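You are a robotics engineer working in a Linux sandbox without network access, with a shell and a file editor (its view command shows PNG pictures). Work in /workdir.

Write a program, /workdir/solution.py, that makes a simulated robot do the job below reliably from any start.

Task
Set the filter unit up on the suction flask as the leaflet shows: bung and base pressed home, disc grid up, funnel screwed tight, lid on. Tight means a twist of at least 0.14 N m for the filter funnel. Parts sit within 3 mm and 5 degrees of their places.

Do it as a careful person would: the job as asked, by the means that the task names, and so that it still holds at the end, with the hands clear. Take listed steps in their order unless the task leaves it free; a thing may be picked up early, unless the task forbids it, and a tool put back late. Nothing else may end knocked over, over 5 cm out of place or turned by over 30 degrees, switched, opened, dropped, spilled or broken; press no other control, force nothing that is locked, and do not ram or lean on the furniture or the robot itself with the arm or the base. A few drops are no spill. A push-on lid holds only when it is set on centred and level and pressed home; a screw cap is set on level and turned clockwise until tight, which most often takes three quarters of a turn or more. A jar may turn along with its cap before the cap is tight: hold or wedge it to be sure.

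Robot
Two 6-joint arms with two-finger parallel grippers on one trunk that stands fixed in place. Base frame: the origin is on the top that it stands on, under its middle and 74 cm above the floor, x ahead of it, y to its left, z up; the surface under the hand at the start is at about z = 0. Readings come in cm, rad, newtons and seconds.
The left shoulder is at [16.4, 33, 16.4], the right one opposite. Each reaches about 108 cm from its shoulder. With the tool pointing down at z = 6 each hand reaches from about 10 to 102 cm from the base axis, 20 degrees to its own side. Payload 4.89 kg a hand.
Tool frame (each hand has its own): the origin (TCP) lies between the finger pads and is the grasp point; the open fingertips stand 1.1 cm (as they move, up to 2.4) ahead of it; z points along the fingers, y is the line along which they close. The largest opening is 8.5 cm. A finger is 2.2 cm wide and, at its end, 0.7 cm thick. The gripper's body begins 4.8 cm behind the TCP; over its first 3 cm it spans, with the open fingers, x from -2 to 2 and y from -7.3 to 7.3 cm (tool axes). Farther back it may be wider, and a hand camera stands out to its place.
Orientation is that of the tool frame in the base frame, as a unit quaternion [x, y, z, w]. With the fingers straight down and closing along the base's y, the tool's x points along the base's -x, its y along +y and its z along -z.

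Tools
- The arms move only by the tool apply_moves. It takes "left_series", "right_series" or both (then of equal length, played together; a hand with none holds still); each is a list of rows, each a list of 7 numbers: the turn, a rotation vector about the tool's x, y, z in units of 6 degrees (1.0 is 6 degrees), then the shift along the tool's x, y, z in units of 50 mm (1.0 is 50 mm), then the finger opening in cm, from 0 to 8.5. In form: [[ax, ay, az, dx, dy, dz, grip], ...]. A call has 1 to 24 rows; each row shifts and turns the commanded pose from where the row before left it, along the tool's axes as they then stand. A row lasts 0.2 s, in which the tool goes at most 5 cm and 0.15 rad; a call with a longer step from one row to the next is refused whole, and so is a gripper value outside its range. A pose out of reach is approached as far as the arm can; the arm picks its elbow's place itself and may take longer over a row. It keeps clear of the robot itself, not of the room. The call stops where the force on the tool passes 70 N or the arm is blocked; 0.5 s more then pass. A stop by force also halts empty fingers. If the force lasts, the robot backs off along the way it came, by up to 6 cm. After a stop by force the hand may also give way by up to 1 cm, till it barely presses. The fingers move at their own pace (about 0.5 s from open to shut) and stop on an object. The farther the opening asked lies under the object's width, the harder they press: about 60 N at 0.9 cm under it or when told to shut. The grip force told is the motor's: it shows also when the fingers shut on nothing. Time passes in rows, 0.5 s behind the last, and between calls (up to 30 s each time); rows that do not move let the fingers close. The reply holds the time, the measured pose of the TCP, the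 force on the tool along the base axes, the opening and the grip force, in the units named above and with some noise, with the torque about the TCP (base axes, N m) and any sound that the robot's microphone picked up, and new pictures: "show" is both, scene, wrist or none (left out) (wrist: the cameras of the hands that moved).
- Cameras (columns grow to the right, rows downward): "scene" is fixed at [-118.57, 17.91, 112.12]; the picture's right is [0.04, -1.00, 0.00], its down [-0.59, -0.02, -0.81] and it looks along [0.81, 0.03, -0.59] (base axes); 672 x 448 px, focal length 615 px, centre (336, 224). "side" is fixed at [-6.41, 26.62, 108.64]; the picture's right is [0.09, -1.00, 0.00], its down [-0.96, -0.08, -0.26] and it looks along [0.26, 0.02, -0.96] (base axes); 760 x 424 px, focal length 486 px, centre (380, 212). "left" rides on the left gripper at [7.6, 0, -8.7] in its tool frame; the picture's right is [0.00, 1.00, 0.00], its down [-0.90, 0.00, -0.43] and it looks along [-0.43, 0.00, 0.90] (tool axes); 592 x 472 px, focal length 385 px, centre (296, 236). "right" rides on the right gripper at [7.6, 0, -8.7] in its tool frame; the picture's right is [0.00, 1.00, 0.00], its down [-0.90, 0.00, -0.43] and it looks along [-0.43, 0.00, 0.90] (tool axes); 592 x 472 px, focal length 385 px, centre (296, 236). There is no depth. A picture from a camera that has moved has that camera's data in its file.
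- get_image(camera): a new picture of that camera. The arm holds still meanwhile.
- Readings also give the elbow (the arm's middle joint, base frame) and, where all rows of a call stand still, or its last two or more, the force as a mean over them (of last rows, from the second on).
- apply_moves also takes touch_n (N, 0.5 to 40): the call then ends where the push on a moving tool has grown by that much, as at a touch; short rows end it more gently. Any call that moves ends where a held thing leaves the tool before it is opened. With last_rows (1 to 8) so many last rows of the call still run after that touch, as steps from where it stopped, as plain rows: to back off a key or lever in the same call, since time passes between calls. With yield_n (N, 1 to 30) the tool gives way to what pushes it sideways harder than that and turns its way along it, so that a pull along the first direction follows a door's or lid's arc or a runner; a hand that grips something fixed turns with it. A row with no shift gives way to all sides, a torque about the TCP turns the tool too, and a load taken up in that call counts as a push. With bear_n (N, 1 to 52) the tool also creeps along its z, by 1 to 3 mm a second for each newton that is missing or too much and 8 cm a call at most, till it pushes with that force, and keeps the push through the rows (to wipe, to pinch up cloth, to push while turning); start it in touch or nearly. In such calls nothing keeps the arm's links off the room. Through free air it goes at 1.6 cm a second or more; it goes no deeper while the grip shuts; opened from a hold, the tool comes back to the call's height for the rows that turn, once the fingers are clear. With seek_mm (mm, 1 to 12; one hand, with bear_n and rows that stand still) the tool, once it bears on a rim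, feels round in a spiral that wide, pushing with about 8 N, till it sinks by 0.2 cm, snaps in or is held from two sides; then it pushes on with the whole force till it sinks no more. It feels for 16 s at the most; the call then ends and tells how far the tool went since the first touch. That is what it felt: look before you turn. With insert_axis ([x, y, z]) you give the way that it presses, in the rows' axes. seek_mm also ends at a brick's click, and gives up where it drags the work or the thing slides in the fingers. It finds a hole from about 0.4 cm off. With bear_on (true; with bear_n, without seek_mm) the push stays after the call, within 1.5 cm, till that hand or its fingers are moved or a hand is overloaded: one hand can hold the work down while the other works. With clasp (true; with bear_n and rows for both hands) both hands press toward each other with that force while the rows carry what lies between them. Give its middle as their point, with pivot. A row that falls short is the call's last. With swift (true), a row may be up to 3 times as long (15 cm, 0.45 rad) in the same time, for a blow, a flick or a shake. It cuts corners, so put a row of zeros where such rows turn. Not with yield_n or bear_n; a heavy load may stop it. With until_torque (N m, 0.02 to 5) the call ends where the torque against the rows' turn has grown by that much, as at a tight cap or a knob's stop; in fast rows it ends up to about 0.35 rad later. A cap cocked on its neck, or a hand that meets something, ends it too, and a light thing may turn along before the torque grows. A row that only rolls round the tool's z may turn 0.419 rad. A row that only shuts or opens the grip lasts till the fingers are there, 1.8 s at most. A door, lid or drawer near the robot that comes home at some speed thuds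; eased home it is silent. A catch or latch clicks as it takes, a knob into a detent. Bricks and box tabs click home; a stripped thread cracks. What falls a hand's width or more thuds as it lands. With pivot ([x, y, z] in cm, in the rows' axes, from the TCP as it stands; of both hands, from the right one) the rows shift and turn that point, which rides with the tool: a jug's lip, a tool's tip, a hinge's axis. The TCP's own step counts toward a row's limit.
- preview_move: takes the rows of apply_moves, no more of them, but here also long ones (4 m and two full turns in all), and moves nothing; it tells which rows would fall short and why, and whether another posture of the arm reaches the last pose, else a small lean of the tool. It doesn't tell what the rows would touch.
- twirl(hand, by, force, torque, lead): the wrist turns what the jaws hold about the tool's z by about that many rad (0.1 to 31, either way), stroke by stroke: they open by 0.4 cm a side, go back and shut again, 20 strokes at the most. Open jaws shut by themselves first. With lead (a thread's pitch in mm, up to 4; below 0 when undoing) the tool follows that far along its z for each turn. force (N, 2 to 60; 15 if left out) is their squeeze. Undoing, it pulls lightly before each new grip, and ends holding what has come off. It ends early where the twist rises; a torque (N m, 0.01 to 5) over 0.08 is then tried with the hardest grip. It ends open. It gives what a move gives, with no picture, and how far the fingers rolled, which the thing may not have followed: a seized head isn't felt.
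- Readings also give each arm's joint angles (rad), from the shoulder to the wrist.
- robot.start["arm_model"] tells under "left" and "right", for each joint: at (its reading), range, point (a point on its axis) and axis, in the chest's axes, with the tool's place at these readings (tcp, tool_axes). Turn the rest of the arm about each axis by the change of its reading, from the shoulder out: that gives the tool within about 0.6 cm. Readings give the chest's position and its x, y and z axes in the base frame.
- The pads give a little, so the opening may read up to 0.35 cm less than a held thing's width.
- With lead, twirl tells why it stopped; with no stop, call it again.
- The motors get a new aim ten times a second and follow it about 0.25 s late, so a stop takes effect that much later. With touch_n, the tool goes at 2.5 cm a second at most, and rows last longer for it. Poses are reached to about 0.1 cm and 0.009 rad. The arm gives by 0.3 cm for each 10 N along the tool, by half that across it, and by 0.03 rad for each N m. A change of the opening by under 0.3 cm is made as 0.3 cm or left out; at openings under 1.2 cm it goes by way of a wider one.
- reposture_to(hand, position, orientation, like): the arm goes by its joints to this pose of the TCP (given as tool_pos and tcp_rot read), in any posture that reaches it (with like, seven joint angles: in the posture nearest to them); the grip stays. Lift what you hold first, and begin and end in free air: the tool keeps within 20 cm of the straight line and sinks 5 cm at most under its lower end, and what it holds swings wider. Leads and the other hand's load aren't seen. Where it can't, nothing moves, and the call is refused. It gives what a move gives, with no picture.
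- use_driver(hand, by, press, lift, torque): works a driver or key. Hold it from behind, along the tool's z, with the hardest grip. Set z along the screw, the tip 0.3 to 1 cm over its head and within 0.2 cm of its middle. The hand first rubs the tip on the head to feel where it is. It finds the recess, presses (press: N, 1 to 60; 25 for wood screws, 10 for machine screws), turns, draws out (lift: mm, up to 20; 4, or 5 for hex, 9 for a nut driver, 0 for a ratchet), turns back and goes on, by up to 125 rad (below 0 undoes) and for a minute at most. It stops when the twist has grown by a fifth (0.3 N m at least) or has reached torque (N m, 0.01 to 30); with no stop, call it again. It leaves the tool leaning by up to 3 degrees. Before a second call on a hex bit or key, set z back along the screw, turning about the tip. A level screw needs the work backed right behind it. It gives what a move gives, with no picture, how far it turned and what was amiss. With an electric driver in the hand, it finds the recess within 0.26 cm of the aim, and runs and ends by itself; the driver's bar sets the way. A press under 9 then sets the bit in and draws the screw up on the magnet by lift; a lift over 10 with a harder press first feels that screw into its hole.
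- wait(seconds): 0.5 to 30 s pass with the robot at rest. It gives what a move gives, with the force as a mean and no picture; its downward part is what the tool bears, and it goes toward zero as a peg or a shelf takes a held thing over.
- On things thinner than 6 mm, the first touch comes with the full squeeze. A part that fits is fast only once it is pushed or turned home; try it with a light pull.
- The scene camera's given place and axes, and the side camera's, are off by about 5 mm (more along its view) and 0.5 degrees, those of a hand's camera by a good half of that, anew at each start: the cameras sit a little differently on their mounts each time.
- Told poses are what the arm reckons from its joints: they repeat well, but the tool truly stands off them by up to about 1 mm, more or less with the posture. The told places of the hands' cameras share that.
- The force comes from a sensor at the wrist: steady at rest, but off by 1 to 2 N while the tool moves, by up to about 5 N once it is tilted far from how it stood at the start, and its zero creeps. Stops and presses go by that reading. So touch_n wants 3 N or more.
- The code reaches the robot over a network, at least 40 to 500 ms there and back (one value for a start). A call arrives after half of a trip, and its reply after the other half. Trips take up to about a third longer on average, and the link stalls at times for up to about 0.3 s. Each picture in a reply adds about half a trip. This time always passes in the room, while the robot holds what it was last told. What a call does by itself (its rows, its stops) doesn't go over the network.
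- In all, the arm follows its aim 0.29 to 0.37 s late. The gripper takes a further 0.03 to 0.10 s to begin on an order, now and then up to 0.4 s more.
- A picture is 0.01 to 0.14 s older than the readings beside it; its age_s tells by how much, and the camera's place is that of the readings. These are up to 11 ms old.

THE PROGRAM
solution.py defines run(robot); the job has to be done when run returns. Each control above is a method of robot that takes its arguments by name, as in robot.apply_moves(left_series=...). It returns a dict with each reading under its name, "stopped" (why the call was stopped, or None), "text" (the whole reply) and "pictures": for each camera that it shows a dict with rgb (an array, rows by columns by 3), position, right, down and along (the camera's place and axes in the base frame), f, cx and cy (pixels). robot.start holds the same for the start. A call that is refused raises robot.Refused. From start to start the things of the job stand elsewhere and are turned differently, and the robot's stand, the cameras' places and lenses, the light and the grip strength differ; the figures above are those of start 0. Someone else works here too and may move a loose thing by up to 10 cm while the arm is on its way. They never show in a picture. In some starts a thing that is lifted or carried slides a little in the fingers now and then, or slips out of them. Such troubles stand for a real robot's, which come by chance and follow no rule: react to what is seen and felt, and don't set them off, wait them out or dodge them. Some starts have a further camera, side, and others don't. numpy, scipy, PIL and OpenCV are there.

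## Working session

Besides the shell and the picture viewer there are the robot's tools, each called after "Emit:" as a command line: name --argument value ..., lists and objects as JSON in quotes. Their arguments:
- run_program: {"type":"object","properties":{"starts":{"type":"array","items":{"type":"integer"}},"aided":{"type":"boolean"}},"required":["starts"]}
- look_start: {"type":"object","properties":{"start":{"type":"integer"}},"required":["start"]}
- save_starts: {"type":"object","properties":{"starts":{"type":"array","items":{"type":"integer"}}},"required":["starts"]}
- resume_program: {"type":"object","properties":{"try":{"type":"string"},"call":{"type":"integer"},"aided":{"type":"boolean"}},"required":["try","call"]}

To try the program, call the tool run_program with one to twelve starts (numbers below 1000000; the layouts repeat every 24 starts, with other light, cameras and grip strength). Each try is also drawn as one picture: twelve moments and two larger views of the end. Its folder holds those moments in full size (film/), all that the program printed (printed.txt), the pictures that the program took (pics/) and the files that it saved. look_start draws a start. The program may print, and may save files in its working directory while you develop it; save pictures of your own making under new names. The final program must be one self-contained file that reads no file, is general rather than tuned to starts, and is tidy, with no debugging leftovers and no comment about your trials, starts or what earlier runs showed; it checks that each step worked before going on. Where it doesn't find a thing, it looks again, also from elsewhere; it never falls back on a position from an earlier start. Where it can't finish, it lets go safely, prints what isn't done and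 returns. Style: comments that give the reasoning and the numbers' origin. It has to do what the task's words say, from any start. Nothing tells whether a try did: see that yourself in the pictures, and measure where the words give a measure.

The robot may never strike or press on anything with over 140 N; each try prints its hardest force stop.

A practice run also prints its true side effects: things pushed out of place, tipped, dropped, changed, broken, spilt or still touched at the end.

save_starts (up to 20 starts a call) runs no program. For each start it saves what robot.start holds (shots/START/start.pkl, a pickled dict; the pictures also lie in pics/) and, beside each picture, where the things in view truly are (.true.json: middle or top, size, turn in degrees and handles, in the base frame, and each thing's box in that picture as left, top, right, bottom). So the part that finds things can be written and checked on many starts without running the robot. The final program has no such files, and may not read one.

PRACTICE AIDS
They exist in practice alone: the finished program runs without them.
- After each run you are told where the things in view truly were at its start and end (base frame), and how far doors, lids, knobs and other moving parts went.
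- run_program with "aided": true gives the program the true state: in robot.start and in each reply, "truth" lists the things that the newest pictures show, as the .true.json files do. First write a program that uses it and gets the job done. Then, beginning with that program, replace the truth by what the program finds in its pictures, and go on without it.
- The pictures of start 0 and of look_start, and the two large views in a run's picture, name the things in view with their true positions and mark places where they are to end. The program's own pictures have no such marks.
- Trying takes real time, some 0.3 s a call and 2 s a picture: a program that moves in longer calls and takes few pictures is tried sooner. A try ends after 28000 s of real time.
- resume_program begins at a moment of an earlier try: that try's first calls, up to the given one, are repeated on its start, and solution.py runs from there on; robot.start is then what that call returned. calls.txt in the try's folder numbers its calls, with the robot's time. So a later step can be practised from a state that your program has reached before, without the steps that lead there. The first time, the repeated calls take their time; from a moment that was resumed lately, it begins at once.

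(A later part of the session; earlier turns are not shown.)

```bash
cd /workdir; ls; wc -l src/*.py dev/*.py; cat src/10_geometry.py src/20_arm.py
```

```text
dev
pics
runs
shots
solution.py
src
start0
v
  107 src/10_geometry.py
  171 src/20_arm.py
  188 src/30_plan.py
  209 src/40_view.py
  198 src/50_fit.py
   61 src/52_parts.py
  140 src/54_find.py
   95 src/60_rig.py
   92 src/70_survey.py
   47 dev/basic.py
   93 dev/exp.py
   25 dev/kin.py
    3 dev/lib.py
   15 dev/mont.py
   29 dev/s_survey.py
   31 dev/t_ba.py
   28 dev/t_ba2.py
   23 dev/t_balls.py
   27 dev/t_find.py
   28 dev/t_grip.py
   43 dev/t_map.py
   13 dev/t_map2.py
   11 dev/t_map3.py
   20 dev/t_models.py
   19 dev/t_mount.py
   21 dev/t_pole.py
   21 dev/t_prev.py
   16 dev/t_prof.py
   44 dev/t_refine.py
 1818 total
import copy
import functools
import itertools

import cv2
import numpy as np
from scipy import ndimage
from scipy.optimize import least_squares
from scipy.spatial.transform import Rotation

# ---------------------------------------------------------------------------
# Geometry. Lengths are in cm, angles in rad, poses are 4 x 4 matrices.
# ---------------------------------------------------------------------------

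X, Y, Z = np.eye(3)
HANDS = ("left", "right")
OTHER = {"left": "right", "right": "left"}
DEG = np.pi / 180


class Setback(Exception):
    """A step did not work out; it may be tried again from a fresh look."""


def norm(v):
    return np.sqrt(np.sum(np.square(v), axis=-1))


def unit(v):
    return v / np.maximum(norm(v), 1e-9)[..., None]


def angle(a, b):
    return np.arccos(np.clip(np.sum(unit(a) * unit(b), axis=-1), -1, 1))


def flat(v):
    return v * np.array([1.0, 1.0, 0.0])


def heading(a):
    return np.array([np.cos(a), np.sin(a), 0.0])


def circle(n):
    return np.arange(n) * 2 * np.pi / n


def shift(v):
    pose = np.eye(4)
    pose[:3, 3] = v
    return pose


def turn(rotvec):
    pose = np.eye(4)
    pose[:3, :3] = cv2.Rodrigues(np.asarray(rotvec, float))[0]
    return pose


def rotvec(pose):
    return Rotation.from_matrix(pose[..., :3, :3]).as_rotvec()


def inv(pose):
    return np.linalg.inv(pose)


def apply(pose, points):
    return points @ pose[:3, :3].T + pose[:3, 3]


def frame(origin, z, x=None):
    """The pose at origin with that z axis, and its x axis as near to x as can be."""
    z = unit(np.asarray(z, float))
    if x is None:
        x = Z if abs(z[2]) < 0.95 else X
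    y = unit(np.cross(z, x))
    pose = shift(origin)
    pose[:3, :3] = np.c_[np.cross(y, z), y, z]
    return pose


def line(a, b, steps):
    """The poses that lead straight from a (left out) to b."""
    spin = rotvec(inv(a) @ b)
    return np.array([shift(t * (b[:3, 3] - a[:3, 3])) @ a @ turn(t * spin)
                     for t in np.arange(1, steps + 1) / steps])


def cylinder(a, b, radius):
    """An obstacle: middle, axis, half length, radius."""
    a, b = np.asarray(a, float), np.asarray(b, float)
    return np.r_[(a + b) / 2, unit(b - a), norm(b - a) / 2, radius]


def distance_to_cylinders(points, cylinders):
    """Signed distance from each point to the nearest of the cylinders."""
    cylinders = np.asarray(cylinders, np.float32)
    middle, axis = cylinders[:, :3], cylinders[:, 3:6]
    p = points.reshape(-1, 3).T.astype(np.float32)
    along = axis @ p - np.sum(middle * axis, 1)[:, None]
    square = np.sum(p * p, 0) - 2 * middle @ p + np.sum(middle * middle, 1)[:, None]
    out = np.sqrt(np.maximum(square - along * along, 0)) - cylinders[:, 7:8]
    end = np.abs(along) - cylinders[:, 6:7]
    gap = np.where((out > 0) & (end > 0), np.sqrt(out * out + end * end), np.maximum(out, end))
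    return gap.min(0).reshape(points.shape[:-1])
# ---------------------------------------------------------------------------
# The arms. Link lengths and joint ranges are those of robot.start["arm_model"].
# The formulas are the right arm's; the left arm is its mirror image.
# ---------------------------------------------------------------------------

SHOULDER = np.array([6.0, -42.0, 16.4])     # where the first two joint axes meet
UPPER_ARM, FOREARM, WRIST_LINK, TOOL_LINK = 42.5, 39.2, 10.0, 24.2
UPPER_SIDE, FORE_SIDE, WRIST_SIDE = 13.8, 0.7, 13.4     # offsets along the shoulder axis
JOINT_LOW = np.array([-2.967, -1.658, 0.035, -1.152, -2.967, -3.054])
JOINT_HIGH = np.array([2.967, 1.955, 2.862, 4.765, 2.967, 3.054])
# Plans keep off the joints' ends, and off the stretched elbow and wrist,
# where a small step of the tool needs a large one of the joints.
PLAN_LOW = np.maximum(JOINT_LOW + 0.05, [-9, -9, 0.3, -9, 0.25, -9])
PLAN_HIGH = JOINT_HIGH - [0.05, 0.05, 0.04, 0.05, 0.1, 0.05]
MIRROR = {"right": np.array([1.0, 1.0, 1.0, 1.0]), "left": np.array([1.0, -1.0, 1.0, 1.0])}
# About how many cm the arm's outline moves for one rad of each joint.
LEVER = np.array([70.0, 70.0, 55.0, 30.0, 27.0, 12.0])
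WIDE_OPEN = 8.5

# The robot's fixed members, as its cameras show them: the mast's foot, plate
# and leaning pole, and each arm's foot and column.
MAST = [cylinder([0, 0, 0], [0, 0, 9], 5.8),
        cylinder([4, 0, 8], [4, 0, 11], 4.5),
        cylinder([-3, 0, 8], [-3, 0, 11], 4.2),
        cylinder([-8, 0, 8], [-8, 0, 12], 4.4),
        cylinder([0, 0, 10], [-30, 0, 130], 3.4)]
COLUMN = {hand: [cylinder([6, y, 0], [6, y, 4], 7.6),
                 cylinder([6, y, 4], [6, y, 8], 7.0),
                 cylinder([6, y, 8], [6, y, 23.3], 6.1)]
          for hand, y in (("left", 42), ("right", -42))}


def mirrored(hand, poses):
    return poses * MIRROR[hand][:, None] * MIRROR[hand]


def shoulder_of(hand):
    return SHOULDER * MIRROR[hand][:3]


def links(hand, joints):
    """For each row of joints: the shoulder's place and the links' directions.

    In order: shoulder, shoulder axis, upper arm, across the upper arm,
    forearm, wrist link, and the tool's x, y and z. Any point of the arm is a
    weighted sum of these nine vectors.
    """
    q = np.atleast_2d(joints)[:, :, None]
    out = np.cos(q[:, 0]) * X + np.sin(q[:, 0]) * Y
    side = np.cos(q[:, 0]) * Y - np.sin(q[:, 0]) * X

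    def leaning(a):
        return np.sin(a) * out + np.cos(a) * Z

    pitch = q[:, 1] + q[:, 2] - q[:, 3]
    wrist, down = leaning(pitch + np.pi / 2), leaning(pitch + np.pi)
    z = down * np.sin(q[:, 4]) + side * np.cos(q[:, 4])
    across = down * np.cos(q[:, 4]) - side * np.sin(q[:, 4])
    x = -wrist * np.cos(q[:, 5]) - across * np.sin(q[:, 5])
    y = (wrist * np.sin(q[:, 5]) - across * np.cos(q[:, 5])) * MIRROR[hand][1]
    return np.stack([SHOULDER + 0 * out, side, leaning(q[:, 1]), leaning(q[:, 1] + np.pi / 2),
                     leaning(q[:, 1] + q[:, 2]), wrist, x, y, z], 1) * MIRROR[hand][:3]


def on_tool(x, y, z):
    """The weights for links() of a point of the tool frame."""
    return [1, WRIST_SIDE, UPPER_ARM, 0, FOREARM, WRIST_LINK, x, y, TOOL_LINK + z]


def tool_poses(hand, joints):
    vectors = links(hand, joints)
    poses = np.tile(np.eye(4), (len(vectors), 1, 1))
    poses[:, :3, :3] = vectors[:, 6:].transpose(0, 2, 1)
    poses[:, :3, 3] = np.array(on_tool(0, 0, 0)) @ vectors
    return poses


def joints_for(hand, poses):
    """Joints for the tool poses, with the elbow up and the wrist unflipped; NaN out of reach."""
    shape = np.shape(poses)[:-2]
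    poses = mirrored(hand, np.reshape(poses, (-1, 4, 4)))
    x, z = poses[:, :3, 0], poses[:, :3, 2]
    centre = poses[:, :3, 3] - TOOL_LINK * z - SHOULDER
    with np.errstate(invalid="ignore", divide="ignore"):
        pan = np.arctan2(centre[:, 1], centre[:, 0]) - np.arcsin(WRIST_SIDE / norm(centre[:, :2]))
        out = np.c_[np.cos(pan), np.sin(pan), 0 * pan]
        side = np.cross(Z, out)
        wrist = unit(np.cross(z, side))
        end = centre - WRIST_LINK * wrist
        far, high = np.sum(end * out, 1), end[:, 2]
        elbow = np.arccos((far ** 2 + high ** 2 - UPPER_ARM ** 2 - FOREARM ** 2)
                          / (2 * UPPER_ARM * FOREARM))
        lift = np.arctan2(far, high) - np.arctan2(FOREARM * np.sin(elbow),
                                                  UPPER_ARM + FOREARM * np.cos(elbow))
        pitch = np.arctan2(-wrist[:, 2], np.sum(wrist * out, 1))
        nod = (lift + elbow - pitch - JOINT_LOW[3]) % (2 * np.pi) + JOINT_LOW[3]
        roll = np.arctan2(-np.sum(x * np.cross(z, wrist), 1), -np.sum(x * wrist, 1))
        q = np.c_[pan, lift, elbow, nod, angle(z, side), roll]
        q[~np.all((q >= PLAN_LOW) & (q <= PLAN_HIGH), 1)] = np.nan
    return q.reshape(shape + (6,))


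def fingertip(opening):
    """How far the tips stand ahead of the TCP: 1.1 cm open, 2.4 shut, on links of 5.7 cm."""
    return np.sqrt(5.7 ** 2 - (opening / 2 - 0.55) ** 2) - 3.24


def arm_balls():
    """Balls that cover the links, as the cameras show them: weights for links(), and radius."""
    balls = [[1, s, 0, 0, 0, 0, 0, 0, 0, 6.2] for s in (5, 8, 11, 14)]
    balls += [[1, 18.6, 3.8 * np.cos(a), 3.8 * np.sin(a), 0, 0, 0, 0, 0, 2.7] for a in circle(8)]
    first_of_upper_arm = len(balls)
    balls += [[1, UPPER_SIDE, u, 0, 0, 0, 0, 0, 0, 5.0 if 10 < u < 33 else 6.1]
              for u in np.linspace(0, UPPER_ARM, 11)[1:-1]]
    balls += [[1, s, UPPER_ARM, 0, 0, 0, 0, 0, 0, r]
              for s, r in ((15.5, 7), (11, 6.3), (7, 6.3), (2.5, 6))]
    balls += [[1, FORE_SIDE, UPPER_ARM, 0, f, 0, 0, 0, 0, 5.2 if f < 9 else 4.4]
              for f in np.linspace(0, FOREARM, 11)[1:-1]]
    first_of_wrist = len(balls)
    balls += [[1, s, UPPER_ARM, 0, FOREARM, 0, 0, 0, 0, 4.5] for s in (-1.8, 2, 6, 10)]
    balls += [[1, WRIST_SIDE, UPPER_ARM, 0, FOREARM, w, 0, 0, 0, 4.5] for w in (-2, 2, 6)]
    balls += [on_tool(0, 0, z) + [4.3] for z in (-26, -23, -19.5, -16, -12.5)]
    return np.array(balls), first_of_upper_arm, first_of_wrist


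ARM_BALLS, FIRST_OF_UPPER_ARM, FIRST_OF_WRIST = arm_balls()
# The hand camera, its bracket, and the box on the gripper's other side.
CAMERA_BALLS = np.array([[8.2, 0, -9.9, 2.3], [5, 0, -11.5, 1.6],
                         [-4.5, 0, -9.5, 2.2], [-4.5, 0, -11, 2.2]])


def gripper_balls(opening):
    """Balls (x, y, z, radius) in the tool frame that cover the palm, knuckles and fingers."""
    half, tip = opening / 2, fingertip(opening)
    balls = [[0, 0, -7.4, 2.7]]
    for s in (-1, 1):
        balls += [[0, s * 2.8, -8.3, 2.4],
                  [0, s * (5.3 + 0.2 * half), -6.2 - 0.5 * half, 2.1],
                  [0, s * (3.7 + 0.6 * half), tip - 6.8, 2.1]]
        for x in (-1, 1):
            balls += [[0.9 * x, s * (half + 2.2), tip - 4.8, 1.3],
                      [0.9 * x, s * (half + 0.8), tip - 4.5, 1.1],
                      [0.85 * x, s * (half + 0.33), tip - 0.3, 0.38]]
            balls += [[0.5 * x, s * (half + 0.7), tip - back, 0.75] for back in (1.2, 2.2, 3.2)]
    return np.array(balls)


def robot_balls(hand, joints, on_the_tool):
    """Centres (rows of joints, balls, 3) and radii of the arm's balls and of those on its tool."""
    riding = np.tile(on_tool(0, 0, 0) + [0], (len(on_the_tool), 1))
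    riding[:, 6:] += on_the_tool
    balls = np.vstack([ARM_BALLS, riding])
    return balls[:, :9] @ links(hand, joints), balls[:, 9]


def arm_cylinders(hand, joints):
    """An arm at rest, as an obstacle to the other one: its links with 1 cm to spare."""
    shoulder, side, upper, _, fore, wrist, x, _, z = links(hand, joints)[0]
    elbow = shoulder + UPPER_ARM * upper
    end = elbow + FOREARM * fore
    knee = end + WRIST_SIDE * side
    tcp = knee + WRIST_LINK * wrist + TOOL_LINK * z
    return [cylinder(shoulder, shoulder + 21.8 * side, 7.2),
            cylinder(shoulder + UPPER_SIDE * side, elbow + UPPER_SIDE * side, 6.6),
            cylinder(elbow - 5 * side, elbow + 22 * side, 7.2),
            cylinder(elbow + FORE_SIDE * side, end + FORE_SIDE * side, 5.6),
            cylinder(end - 7 * side, knee, 5.2),
            cylinder(knee - 7 * wrist, knee + WRIST_LINK * wrist, 5.2),
            cylinder(tcp - 31 * z, tcp - 8 * z, 5.2),
            cylinder(tcp - 10 * z - 7 * x, tcp - 10 * z + 11 * x, 3.4),
            cylinder(tcp - 5 * z - 3 * x, tcp - 5 * z + 3 * x, 9.0)]
```

```bash
cd /workdir; cat src/30_plan.py src/40_view.py
```

```text
# ---------------------------------------------------------------------------
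# Keeping clear of the room, and finding ways through it.
# ---------------------------------------------------------------------------

GRID_LOW = np.array([-50.0, -125.0, 0.0])   # the map has 1 cm cells and covers both arms' reach
GRID_SIZE = np.array([175, 250, 50])


def cells(points):
    """The map's indices of points, given with two coordinates or with three."""
    n = points.shape[-1]
    index = np.clip(np.rint(points - GRID_LOW[:n]).astype(int), 0, GRID_SIZE[:n] - 1)
    return tuple(np.moveaxis(index, -1, 0))


def distance_field(heights):
    """The distance of every cell from what a height map holds."""
    solid = (np.arange(GRID_SIZE[2]) <= heights[:, :, None]) & (heights[:, :, None] > 0)
    if not solid.any():
        return np.full(GRID_SIZE, 99.0, np.float32)
    field = ndimage.distance_transform_edt(~solid).astype(np.float32)
    field[:, :, -1] = 99.0      # points above the map are looked up in its top layer
    return field


class Space:
    """Where one arm may be, with a given finger opening and load, while the other stands still."""

    def __init__(self, hand, other_joints, obstacles, field, opening, load=()):
        self.hand, self.field = hand, field
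        self.obstacles = np.array(MAST + COLUMN[OTHER[hand]] + obstacles
                                  + arm_cylinders(OTHER[hand], other_joints))
        gripper = gripper_balls(opening)
        self.on_the_tool = np.vstack([gripper, CAMERA_BALLS, np.reshape(load, (-1, 4))])
        radii = np.r_[ARM_BALLS[:, -1], self.on_the_tool[:, -1]]
        # Fingertips must come close to things; the big links have no need to.
        self.keep_off = radii + np.minimum(0.7, 0.18 * radii)
        # The controller won't bring a link within about 2 cm of the robot itself.
        self.keep_off_self = radii + np.repeat(
            [2.4, 2.0, 0.4], [len(ARM_BALLS), len(gripper), len(self.on_the_tool) - len(gripper)])

    def gaps(self, joints):
        """The centres of the balls, and what room each has beyond its safety margin."""
        centres = robot_balls(self.hand, joints, self.on_the_tool)[0]
        gap = np.minimum(centres[..., 2], distance_to_cylinders(centres, self.obstacles))
        # The map is good to about one cell.
        gap = np.minimum(gap, self.field[cells(centres)] - 0.8) - self.keep_off
        # The wrist and the hand can also meet the arm that carries them.
        shoulder, side, upper, _, fore = links(self.hand, joints).transpose(1, 0, 2)[:5]
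        elbow = shoulder + UPPER_ARM * upper + FORE_SIDE * side
        wrist, hand = slice(FIRST_OF_WRIST, None), slice(len(ARM_BALLS), None)
        own = np.full_like(gap, 99.0)
        own[:, wrist] = distance_to_cylinders(centres[:, wrist], COLUMN[self.hand])
        for which, start, axis, length, radius in (
                (wrist, shoulder, side, 16.5, 6.6),
                (wrist, shoulder + UPPER_SIDE * side, upper, UPPER_ARM, 5.6),
                (hand, elbow, fore, FOREARM, 4.4),
                (hand, elbow + FOREARM * fore - 2 * side, side, 15.0, 3.8)):
            offset = centres[:, which] - start[:, None]
            along = np.clip(offset @ axis[:, :, None], 0, length)
            own[:, which] = np.minimum(own[:, which], norm(offset - along * axis[:, None]) - radius)
        return centres, np.minimum(gap, own - self.keep_off_self)

    def clearance(self, joints):
        """The least room left, for joints of any leading shape; -9 where they are NaN."""
        rows = np.reshape(joints, (-1, 6))
        result = np.full(len(rows), -9.0)
        valid = np.flatnonzero(~np.isnan(rows[:, 0]))
        for k in range(0, len(valid), 100):
            result[valid[k:k + 100]] = self.gaps(rows[valid[k:k + 100]])[1].min(1)
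        return result.reshape(np.shape(joints)[:-1])

    def rate(self, sequences):
        """Joints and least clearance of each run of tool poses; -9 where it can't be followed."""
        joints = joints_for(self.hand, np.asarray(sequences))
        # A step of more than 2 rad means that a joint would have to pass its end.
        whole = ~np.isnan(joints).any((1, 2)) & ~(np.abs(np.diff(joints, axis=1)) > 2).any((1, 2))
        room = np.full(len(joints), -9.0)
        room[whole] = self.clearance(joints[whole]).min(1, initial=99.0)
        return joints, room


def between(a, b, spacing):
    """Joints from a (left out) to b, the arm's outline moving by about spacing cm a step."""
    steps = int(norm((b - a) * LEVER) / spacing) + 1
    return a + np.outer(np.arange(1, steps + 1) / steps, b - a)


class Route:
    """A search for a way between two postures, as corners with straight joint moves between."""

    def __init__(self, space, start, goal, berth):
        self.space, self.start, self.goal = space, start, goal
        self.ends, self.end_gaps = space.gaps(np.array([start, goal]))
        self.berth = np.full(self.ends.shape[1], berth)
        self.berth[:FIRST_OF_UPPER_ARM + 2] = 0.0       # the shoulder has no way round anything
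        self.random = np.random.default_rng(0)

    def allowed(self, joints):
        """Each ball keeps the whole berth, except near where it begins and ends."""
        centres, gaps = self.space.gaps(joints)
        away = norm(centres[:, None] - self.ends)
        need = np.minimum(self.berth, np.min(self.end_gaps - 0.1 + 0.2 * away, axis=1))
        return bool(np.all(gaps >= need))

    def free(self, a, b):
        steps = between(a, b, 1.5)
        return self.allowed(steps[::-6]) and self.allowed(steps)

    def drawn_back(self, joints, back, up):
        pose = tool_poses(self.space.hand, joints)[0]
        return joints_for(self.space.hand, shift(up * Z) @ pose @ shift(-back * Z))

    def over_the_top(self):
        """Straight, or else up, across and down, as low as will do."""
        if self.free(self.start, self.goal):
            return [self.start, self.goal]
        exits = []
        for end in (self.start, self.goal):
            options = [(back + up, self.drawn_back(end, back, up))
                       for back, up in ((0, 4), (5, 0), (0, 9), (5, 9), (0, 16), (0, 24), (0, 34))]
            exits.append([(0, end)] + [(cost, q) for cost, q in options
                                       if not np.isnan(q[0]) and self.free(end, q)])
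        for (_, a), (_, b) in sorted(itertools.product(*exits), key=lambda p: p[0][0] + p[1][0]):
            if self.free(a, b):
                return [self.start, a, b, self.goal]
        return None

    def sample(self):
        if self.random.random() < 0.25:
            return self.random.uniform(PLAN_LOW, PLAN_HIGH)
        middle = self.start + self.random.random(6) * (self.goal - self.start)
        return np.clip(middle + self.random.normal(0, 0.5, 6), PLAN_LOW, PLAN_HIGH)

    def grow(self, tree, target):
        """Extends a tree toward target as far as is free. Gives the node where it got to."""
        nodes, parents = tree
        last = int(np.argmin(norm((np.array(nodes) - target) * LEVER)))
        for step in between(nodes[last], target, 10.0):
            if not self.allowed(between(nodes[last], step, 1.5)):
                break
            nodes.append(step)
            parents.append(last)
            last = len(nodes) - 1
        return last

    def by_trees(self, rounds):
        """Two random trees, grown toward each other (RRT-Connect)."""
        trees = [([self.start], [-1]), ([self.goal], [-1])]
        for k in range(rounds):
            first, second = k % 2, 1 - k % 2
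            tips = {first: self.grow(trees[first], self.sample())}
            meeting = trees[first][0][tips[first]]
            tips[second] = self.grow(trees[second], meeting)
            if np.allclose(trees[second][0][tips[second]], meeting):
                halves = [[], []]
                for side, node in tips.items():
                    while node >= 0:
                        halves[side].append(trees[side][0][node])
                        node = trees[side][1][node]
                return halves[0][::-1] + halves[1][1:]
        return None

    def shortened(self, corners):
        kept, at = [corners[0]], 0
        while at < len(corners) - 1:
            at = next(k for k in range(len(corners) - 1, at, -1)
                      if k == at + 1 or self.free(corners[at], corners[k]))
            kept.append(corners[at])
        return kept

    def find(self, rounds):
        corners = self.over_the_top()
        if corners is None:
            corners = self.by_trees(rounds)
            if corners is None:
                return None
            # Cutting from either end in turn takes most of the random detours out.
            for _ in range(2):
                corners = self.shortened(corners)[::-1]
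                corners = [corners[0]] + [q for a, b in zip(corners, corners[1:])
                                          for q in between(a, b, 12.0)]
        return self.shortened(corners)


def find_route(space, start, goal):
    """A way with a berth of 2.5 cm, or failing that of 1 cm; None if there is neither."""
    return Route(space, start, goal, 2.5).find(250) or Route(space, start, goal, 1.0).find(700)
# ---------------------------------------------------------------------------
# Pictures, and the map of the bench that is made from them.
# ---------------------------------------------------------------------------

# A hand camera in its tool frame, as the robot's description gives it.
CAMERA = frame([7.6, 0, -8.7], [-0.4316, 0, 0.902], Y)


class View:
    """A picture with its camera, and the robot's own balls, which hide a part of it."""

    def __init__(self, name, rgb, told, focal, centre, balls):
        self.name, self.focal, self.centre, self.balls = name, focal, centre, balls
        self.rgb, self.shape = rgb, rgb.shape[:2]
        self.told = told
        self.pose = told        # until the error of the camera's mount is known

    def edges(self):
        return Edges(self)

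    def colours(self):
        return colour_masks(self)

    @property
    def eye(self):
        return self.pose[:3, 3]

    @property
    def tool(self):
        """Where the tool was that carries the camera."""
        return self.told @ inv(CAMERA)

    def project(self, points):
        local = (points - self.eye) @ self.pose[:3, :3]
        return self.centre + self.focal * local[..., :2] / np.maximum(local[..., 2:], 1e-3)

    def rays(self, pixels):
        local = (np.asarray(pixels) - self.centre) / self.focal
        return local @ self.pose[:3, :2].T + self.pose[:3, 2]

    def at_height(self, pixels, height):
        rays = self.rays(pixels)
        return self.eye + rays * ((height - self.eye[2]) / rays[..., 2])[..., None]

    def homography(self, height):
        """From x and y on a level plane to pixels."""
        lens = np.diag([self.focal, self.focal, 1.0])
        lens[:2, 2] = self.centre
        return lens @ self.pose[:3, :3].T @ np.c_[X, Y, height * Z - self.eye]

    def inside(self, pixels, border=3):
        return np.all((pixels >= border) & (pixels <= np.array(self.shape[::-1]) - 1 - border), -1)

    def shows(self, points, border=3):
        """Which points lie in the picture with no part of the robot before them."""
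        shown = self.inside(self.project(points), border)
        shown[shown] = ~behind_balls(self.eye, points[shown], self.balls)
        return shown

    def robot_mask(self):
        mask = np.zeros(self.shape, np.uint8)
        ring = np.array([heading(a) for a in circle(16)])
        for ball in self.balls:
            if (ball[:3] - self.eye) @ self.pose[:3, 2] > ball[3]:
                rim = apply(frame(ball[:3], ball[:3] - self.eye), 1.1 * ball[3] * ring)
                cv2.fillPoly(mask, [np.clip(self.project(rim), -9999, 9999).astype(np.int32)], 1)
        return cv2.dilate(mask, np.ones((9, 9), np.uint8)) > 0

    def grey(self):
        return self.rgb.astype(np.float32).mean(2)


def behind_balls(eye, points, balls):
    rays, offsets = unit(points - eye), balls[:, :3] - eye
    along = rays @ offsets.T
    chord = balls[:, 3] ** 2 - norm(offsets) ** 2 + along ** 2
    return np.any((chord > 0) & (along > 0) & (along < norm(points - eye)[:, None]), 1)


def sample(image, pixels):
    """The image's values at pixels given as (rows, columns, 2)."""
    return cv2.remap(image, pixels.astype(np.float32), None, cv2.INTER_LINEAR,
                     borderMode=cv2.BORDER_REPLICATE)


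def detail(view):
    """The picture's fine pattern, its local energy, and the energy of mere grain."""
    grey = np.log(view.grey() + 12)
    pattern = cv2.GaussianBlur(grey, (0, 0), 0.9) - cv2.GaussianBlur(grey, (0, 0), 2.5)
    energy = cv2.blur(pattern * pattern, (7, 7))
    return pattern, energy, np.percentile(energy, 30)


def stereo(views):
    """Points on edges and print, from pictures taken a few cm apart.

    The others are laid over the first by way of level planes, from the floor
    up; a pixel takes the height at which they agree, if that height is unique.
    Also gives, for every second pixel, the greatest height that it may have.
    """
    first = views[0]
    own, energy, grain = detail(first)
    top = first.eye[2]
    heights = top - 1 / np.linspace(1 / (top + 85), 1 / (top - 33), 110)
    others = [(view, detail(view)[0] * ~view.robot_mask()) for view in views[1:]]
    cost = np.zeros((len(heights),) + own[::2, ::2].shape, np.float32)
    for k, height in enumerate(heights):
        for view, image in others:
            warp = view.homography(height) @ inv(first.homography(height))
            laid = cv2.warpPerspective(image, warp, first.shape[::-1],
                                       flags=cv2.INTER_LINEAR | cv2.WARP_INVERSE_MAP)
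            mismatch = cv2.blur((own - laid) ** 2, (7, 7))
            mismatch /= energy + cv2.blur(laid * laid, (7, 7)) + grain
            cost[k] += mismatch[::2, ::2] / len(others)
    index = np.arange(len(heights))[:, None, None]
    best, least = cost.argmin(0), cost.min(0)
    ceiling = np.where(least < 0.35, heights[np.max(index * (cost < least + 0.1), 0)], 99.0)
    rival = np.where(np.abs(index - best) > 4, cost, 9).min(0)
    rows, columns = np.nonzero((least < 0.15) & (rival > 2 * least + 0.12) & (best > 0)
                               & (best < len(heights) - 1)
                               & ((energy > 8 * grain) & ~first.robot_mask())[::2, ::2])
    k = best[rows, columns]
    before, at, after = (cost[k + d, rows, columns] for d in (-1, 0, 1))
    fine = k + 0.5 * (before - after) / (before - 2 * at + after + 1e-6)
    points = first.at_height(2.0 * np.c_[columns, rows], np.interp(fine, index.ravel(), heights))
    # Farther off than a metre, the error in depth passes a cell of the map.
    points = points[(points[:, 2] > 1.2) & (norm(points - first.eye) < 100)]
    on_robot = norm(points[:, None] - first.balls[:, :3]) < first.balls[:, 3] + 1.8
    return points[~on_robot.any(1)], ceiling


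PLACES = np.dstack([*np.indices(GRID_SIZE[:2]), np.zeros(GRID_SIZE[:2])]) + GRID_LOW
# From just under a shoulder's housing to just over a standing leaflet.
LEVELS = np.arange(9.0, 28.0, 2.0)
VOXELS = (PLACES[:, :, None] + LEVELS[:, None] * Z).astype(np.float32)


def within(radius, point):
    """The map's cells round a point."""
    return norm(PLACES[..., :2] - point[:2]) < radius


class BenchMap:
    """What stands on the bench, as heights.

    Stereo alone misses too much. So the space that the arms sweep counts as
    occupied until a picture has looked through it, onto something plain or
    onto something that is measured to lie farther on.
    """

    def __init__(self, balls):
        self.points = np.zeros((0, 3))
        self.doubt = np.ones(VOXELS.shape[:3], bool)
        self.tries = np.zeros(VOXELS.shape[:3], int)
        self.flask_found = False
        # Nothing else is where the robot starts, nor in the rim that its mask always hides.
        for ball in balls[balls[:, 2] < LEVELS[-1]]:
            self.doubt[within(ball[3] + 2.5, ball)] = False

    def look_through(self, view, ceiling=99.0):
        _, energy, grain = detail(view)
        robot = view.robot_mask()[::2, ::2]
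        ceiling = np.where((energy[::2, ::2] > 6 * grain) & ~robot, ceiling, 0.0)
        ceiling = ndimage.grey_dilation(ceiling, 5)     # allows for the error in the camera's pose
        pixels = view.project(VOXELS[self.doubt])
        inside = view.inside(pixels, 6)
        columns, rows = (pixels[inside] / 2).astype(int).T
        where = tuple(np.argwhere(self.doubt)[inside].T)
        self.tries[where] += ~robot[rows, columns] & (view.name in HANDS)
        self.doubt[where] = robot[rows, columns] | (LEVELS[where[2]] < ceiling[rows, columns])

    def add(self, views):
        points, ceiling = stereo(views)
        self.points = np.vstack([self.points, points])
        self.look_through(views[0], ceiling)
        for view in views[1:]:
            self.look_through(view)

    def forget(self, cylinders):
        """Takes out the things that are kept track of by themselves."""
        self.points = self.points[distance_to_cylinders(self.points, cylinders) > 1.5]
        self.doubt[self.doubt] = distance_to_cylinders(VOXELS[self.doubt], cylinders) > 4

    def measured(self):
        count = np.zeros(GRID_SIZE)
        np.add.at(count, cells(self.points), 1)
        # A real edge gives a run of points; a mismatch stands alone.
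        solid = (count > 0) & (27 * ndimage.uniform_filter(count, 3) > 7.5)
        heights = np.max(solid * np.arange(GRID_SIZE[2]), 2).astype(float)
        return ndimage.grey_closing(heights, 5)     # blank faces between their edges

    def suspect(self, measured):
        """The doubtful voxels that could rest on others: nothing floats, and little overhangs."""
        suspect = self.doubt.copy()
        if self.flask_found:
            # The flask is the one slim thing that is tall enough to matter and hard to measure.
            feet = ndimage.grey_opening(suspect[..., 0], 3) | (measured >= LEVELS[0])
            islands = ndimage.label(ndimage.grey_dilation(feet, 3))[0]
            spans = [0] + [max(islands[box].shape) for box in ndimage.find_objects(islands)]
            suspect[..., 0] &= np.array(spans)[islands] > 31
        for k in range(1, len(LEVELS)):
            suspect[..., k] &= ndimage.binary_dilation(suspect[..., k - 1], iterations=2)
        return suspect & (LEVELS > measured[..., None])

    def heights(self):
        measured = self.measured()
        return np.maximum(measured, np.max(self.suspect(measured) * LEVELS, 2))
```

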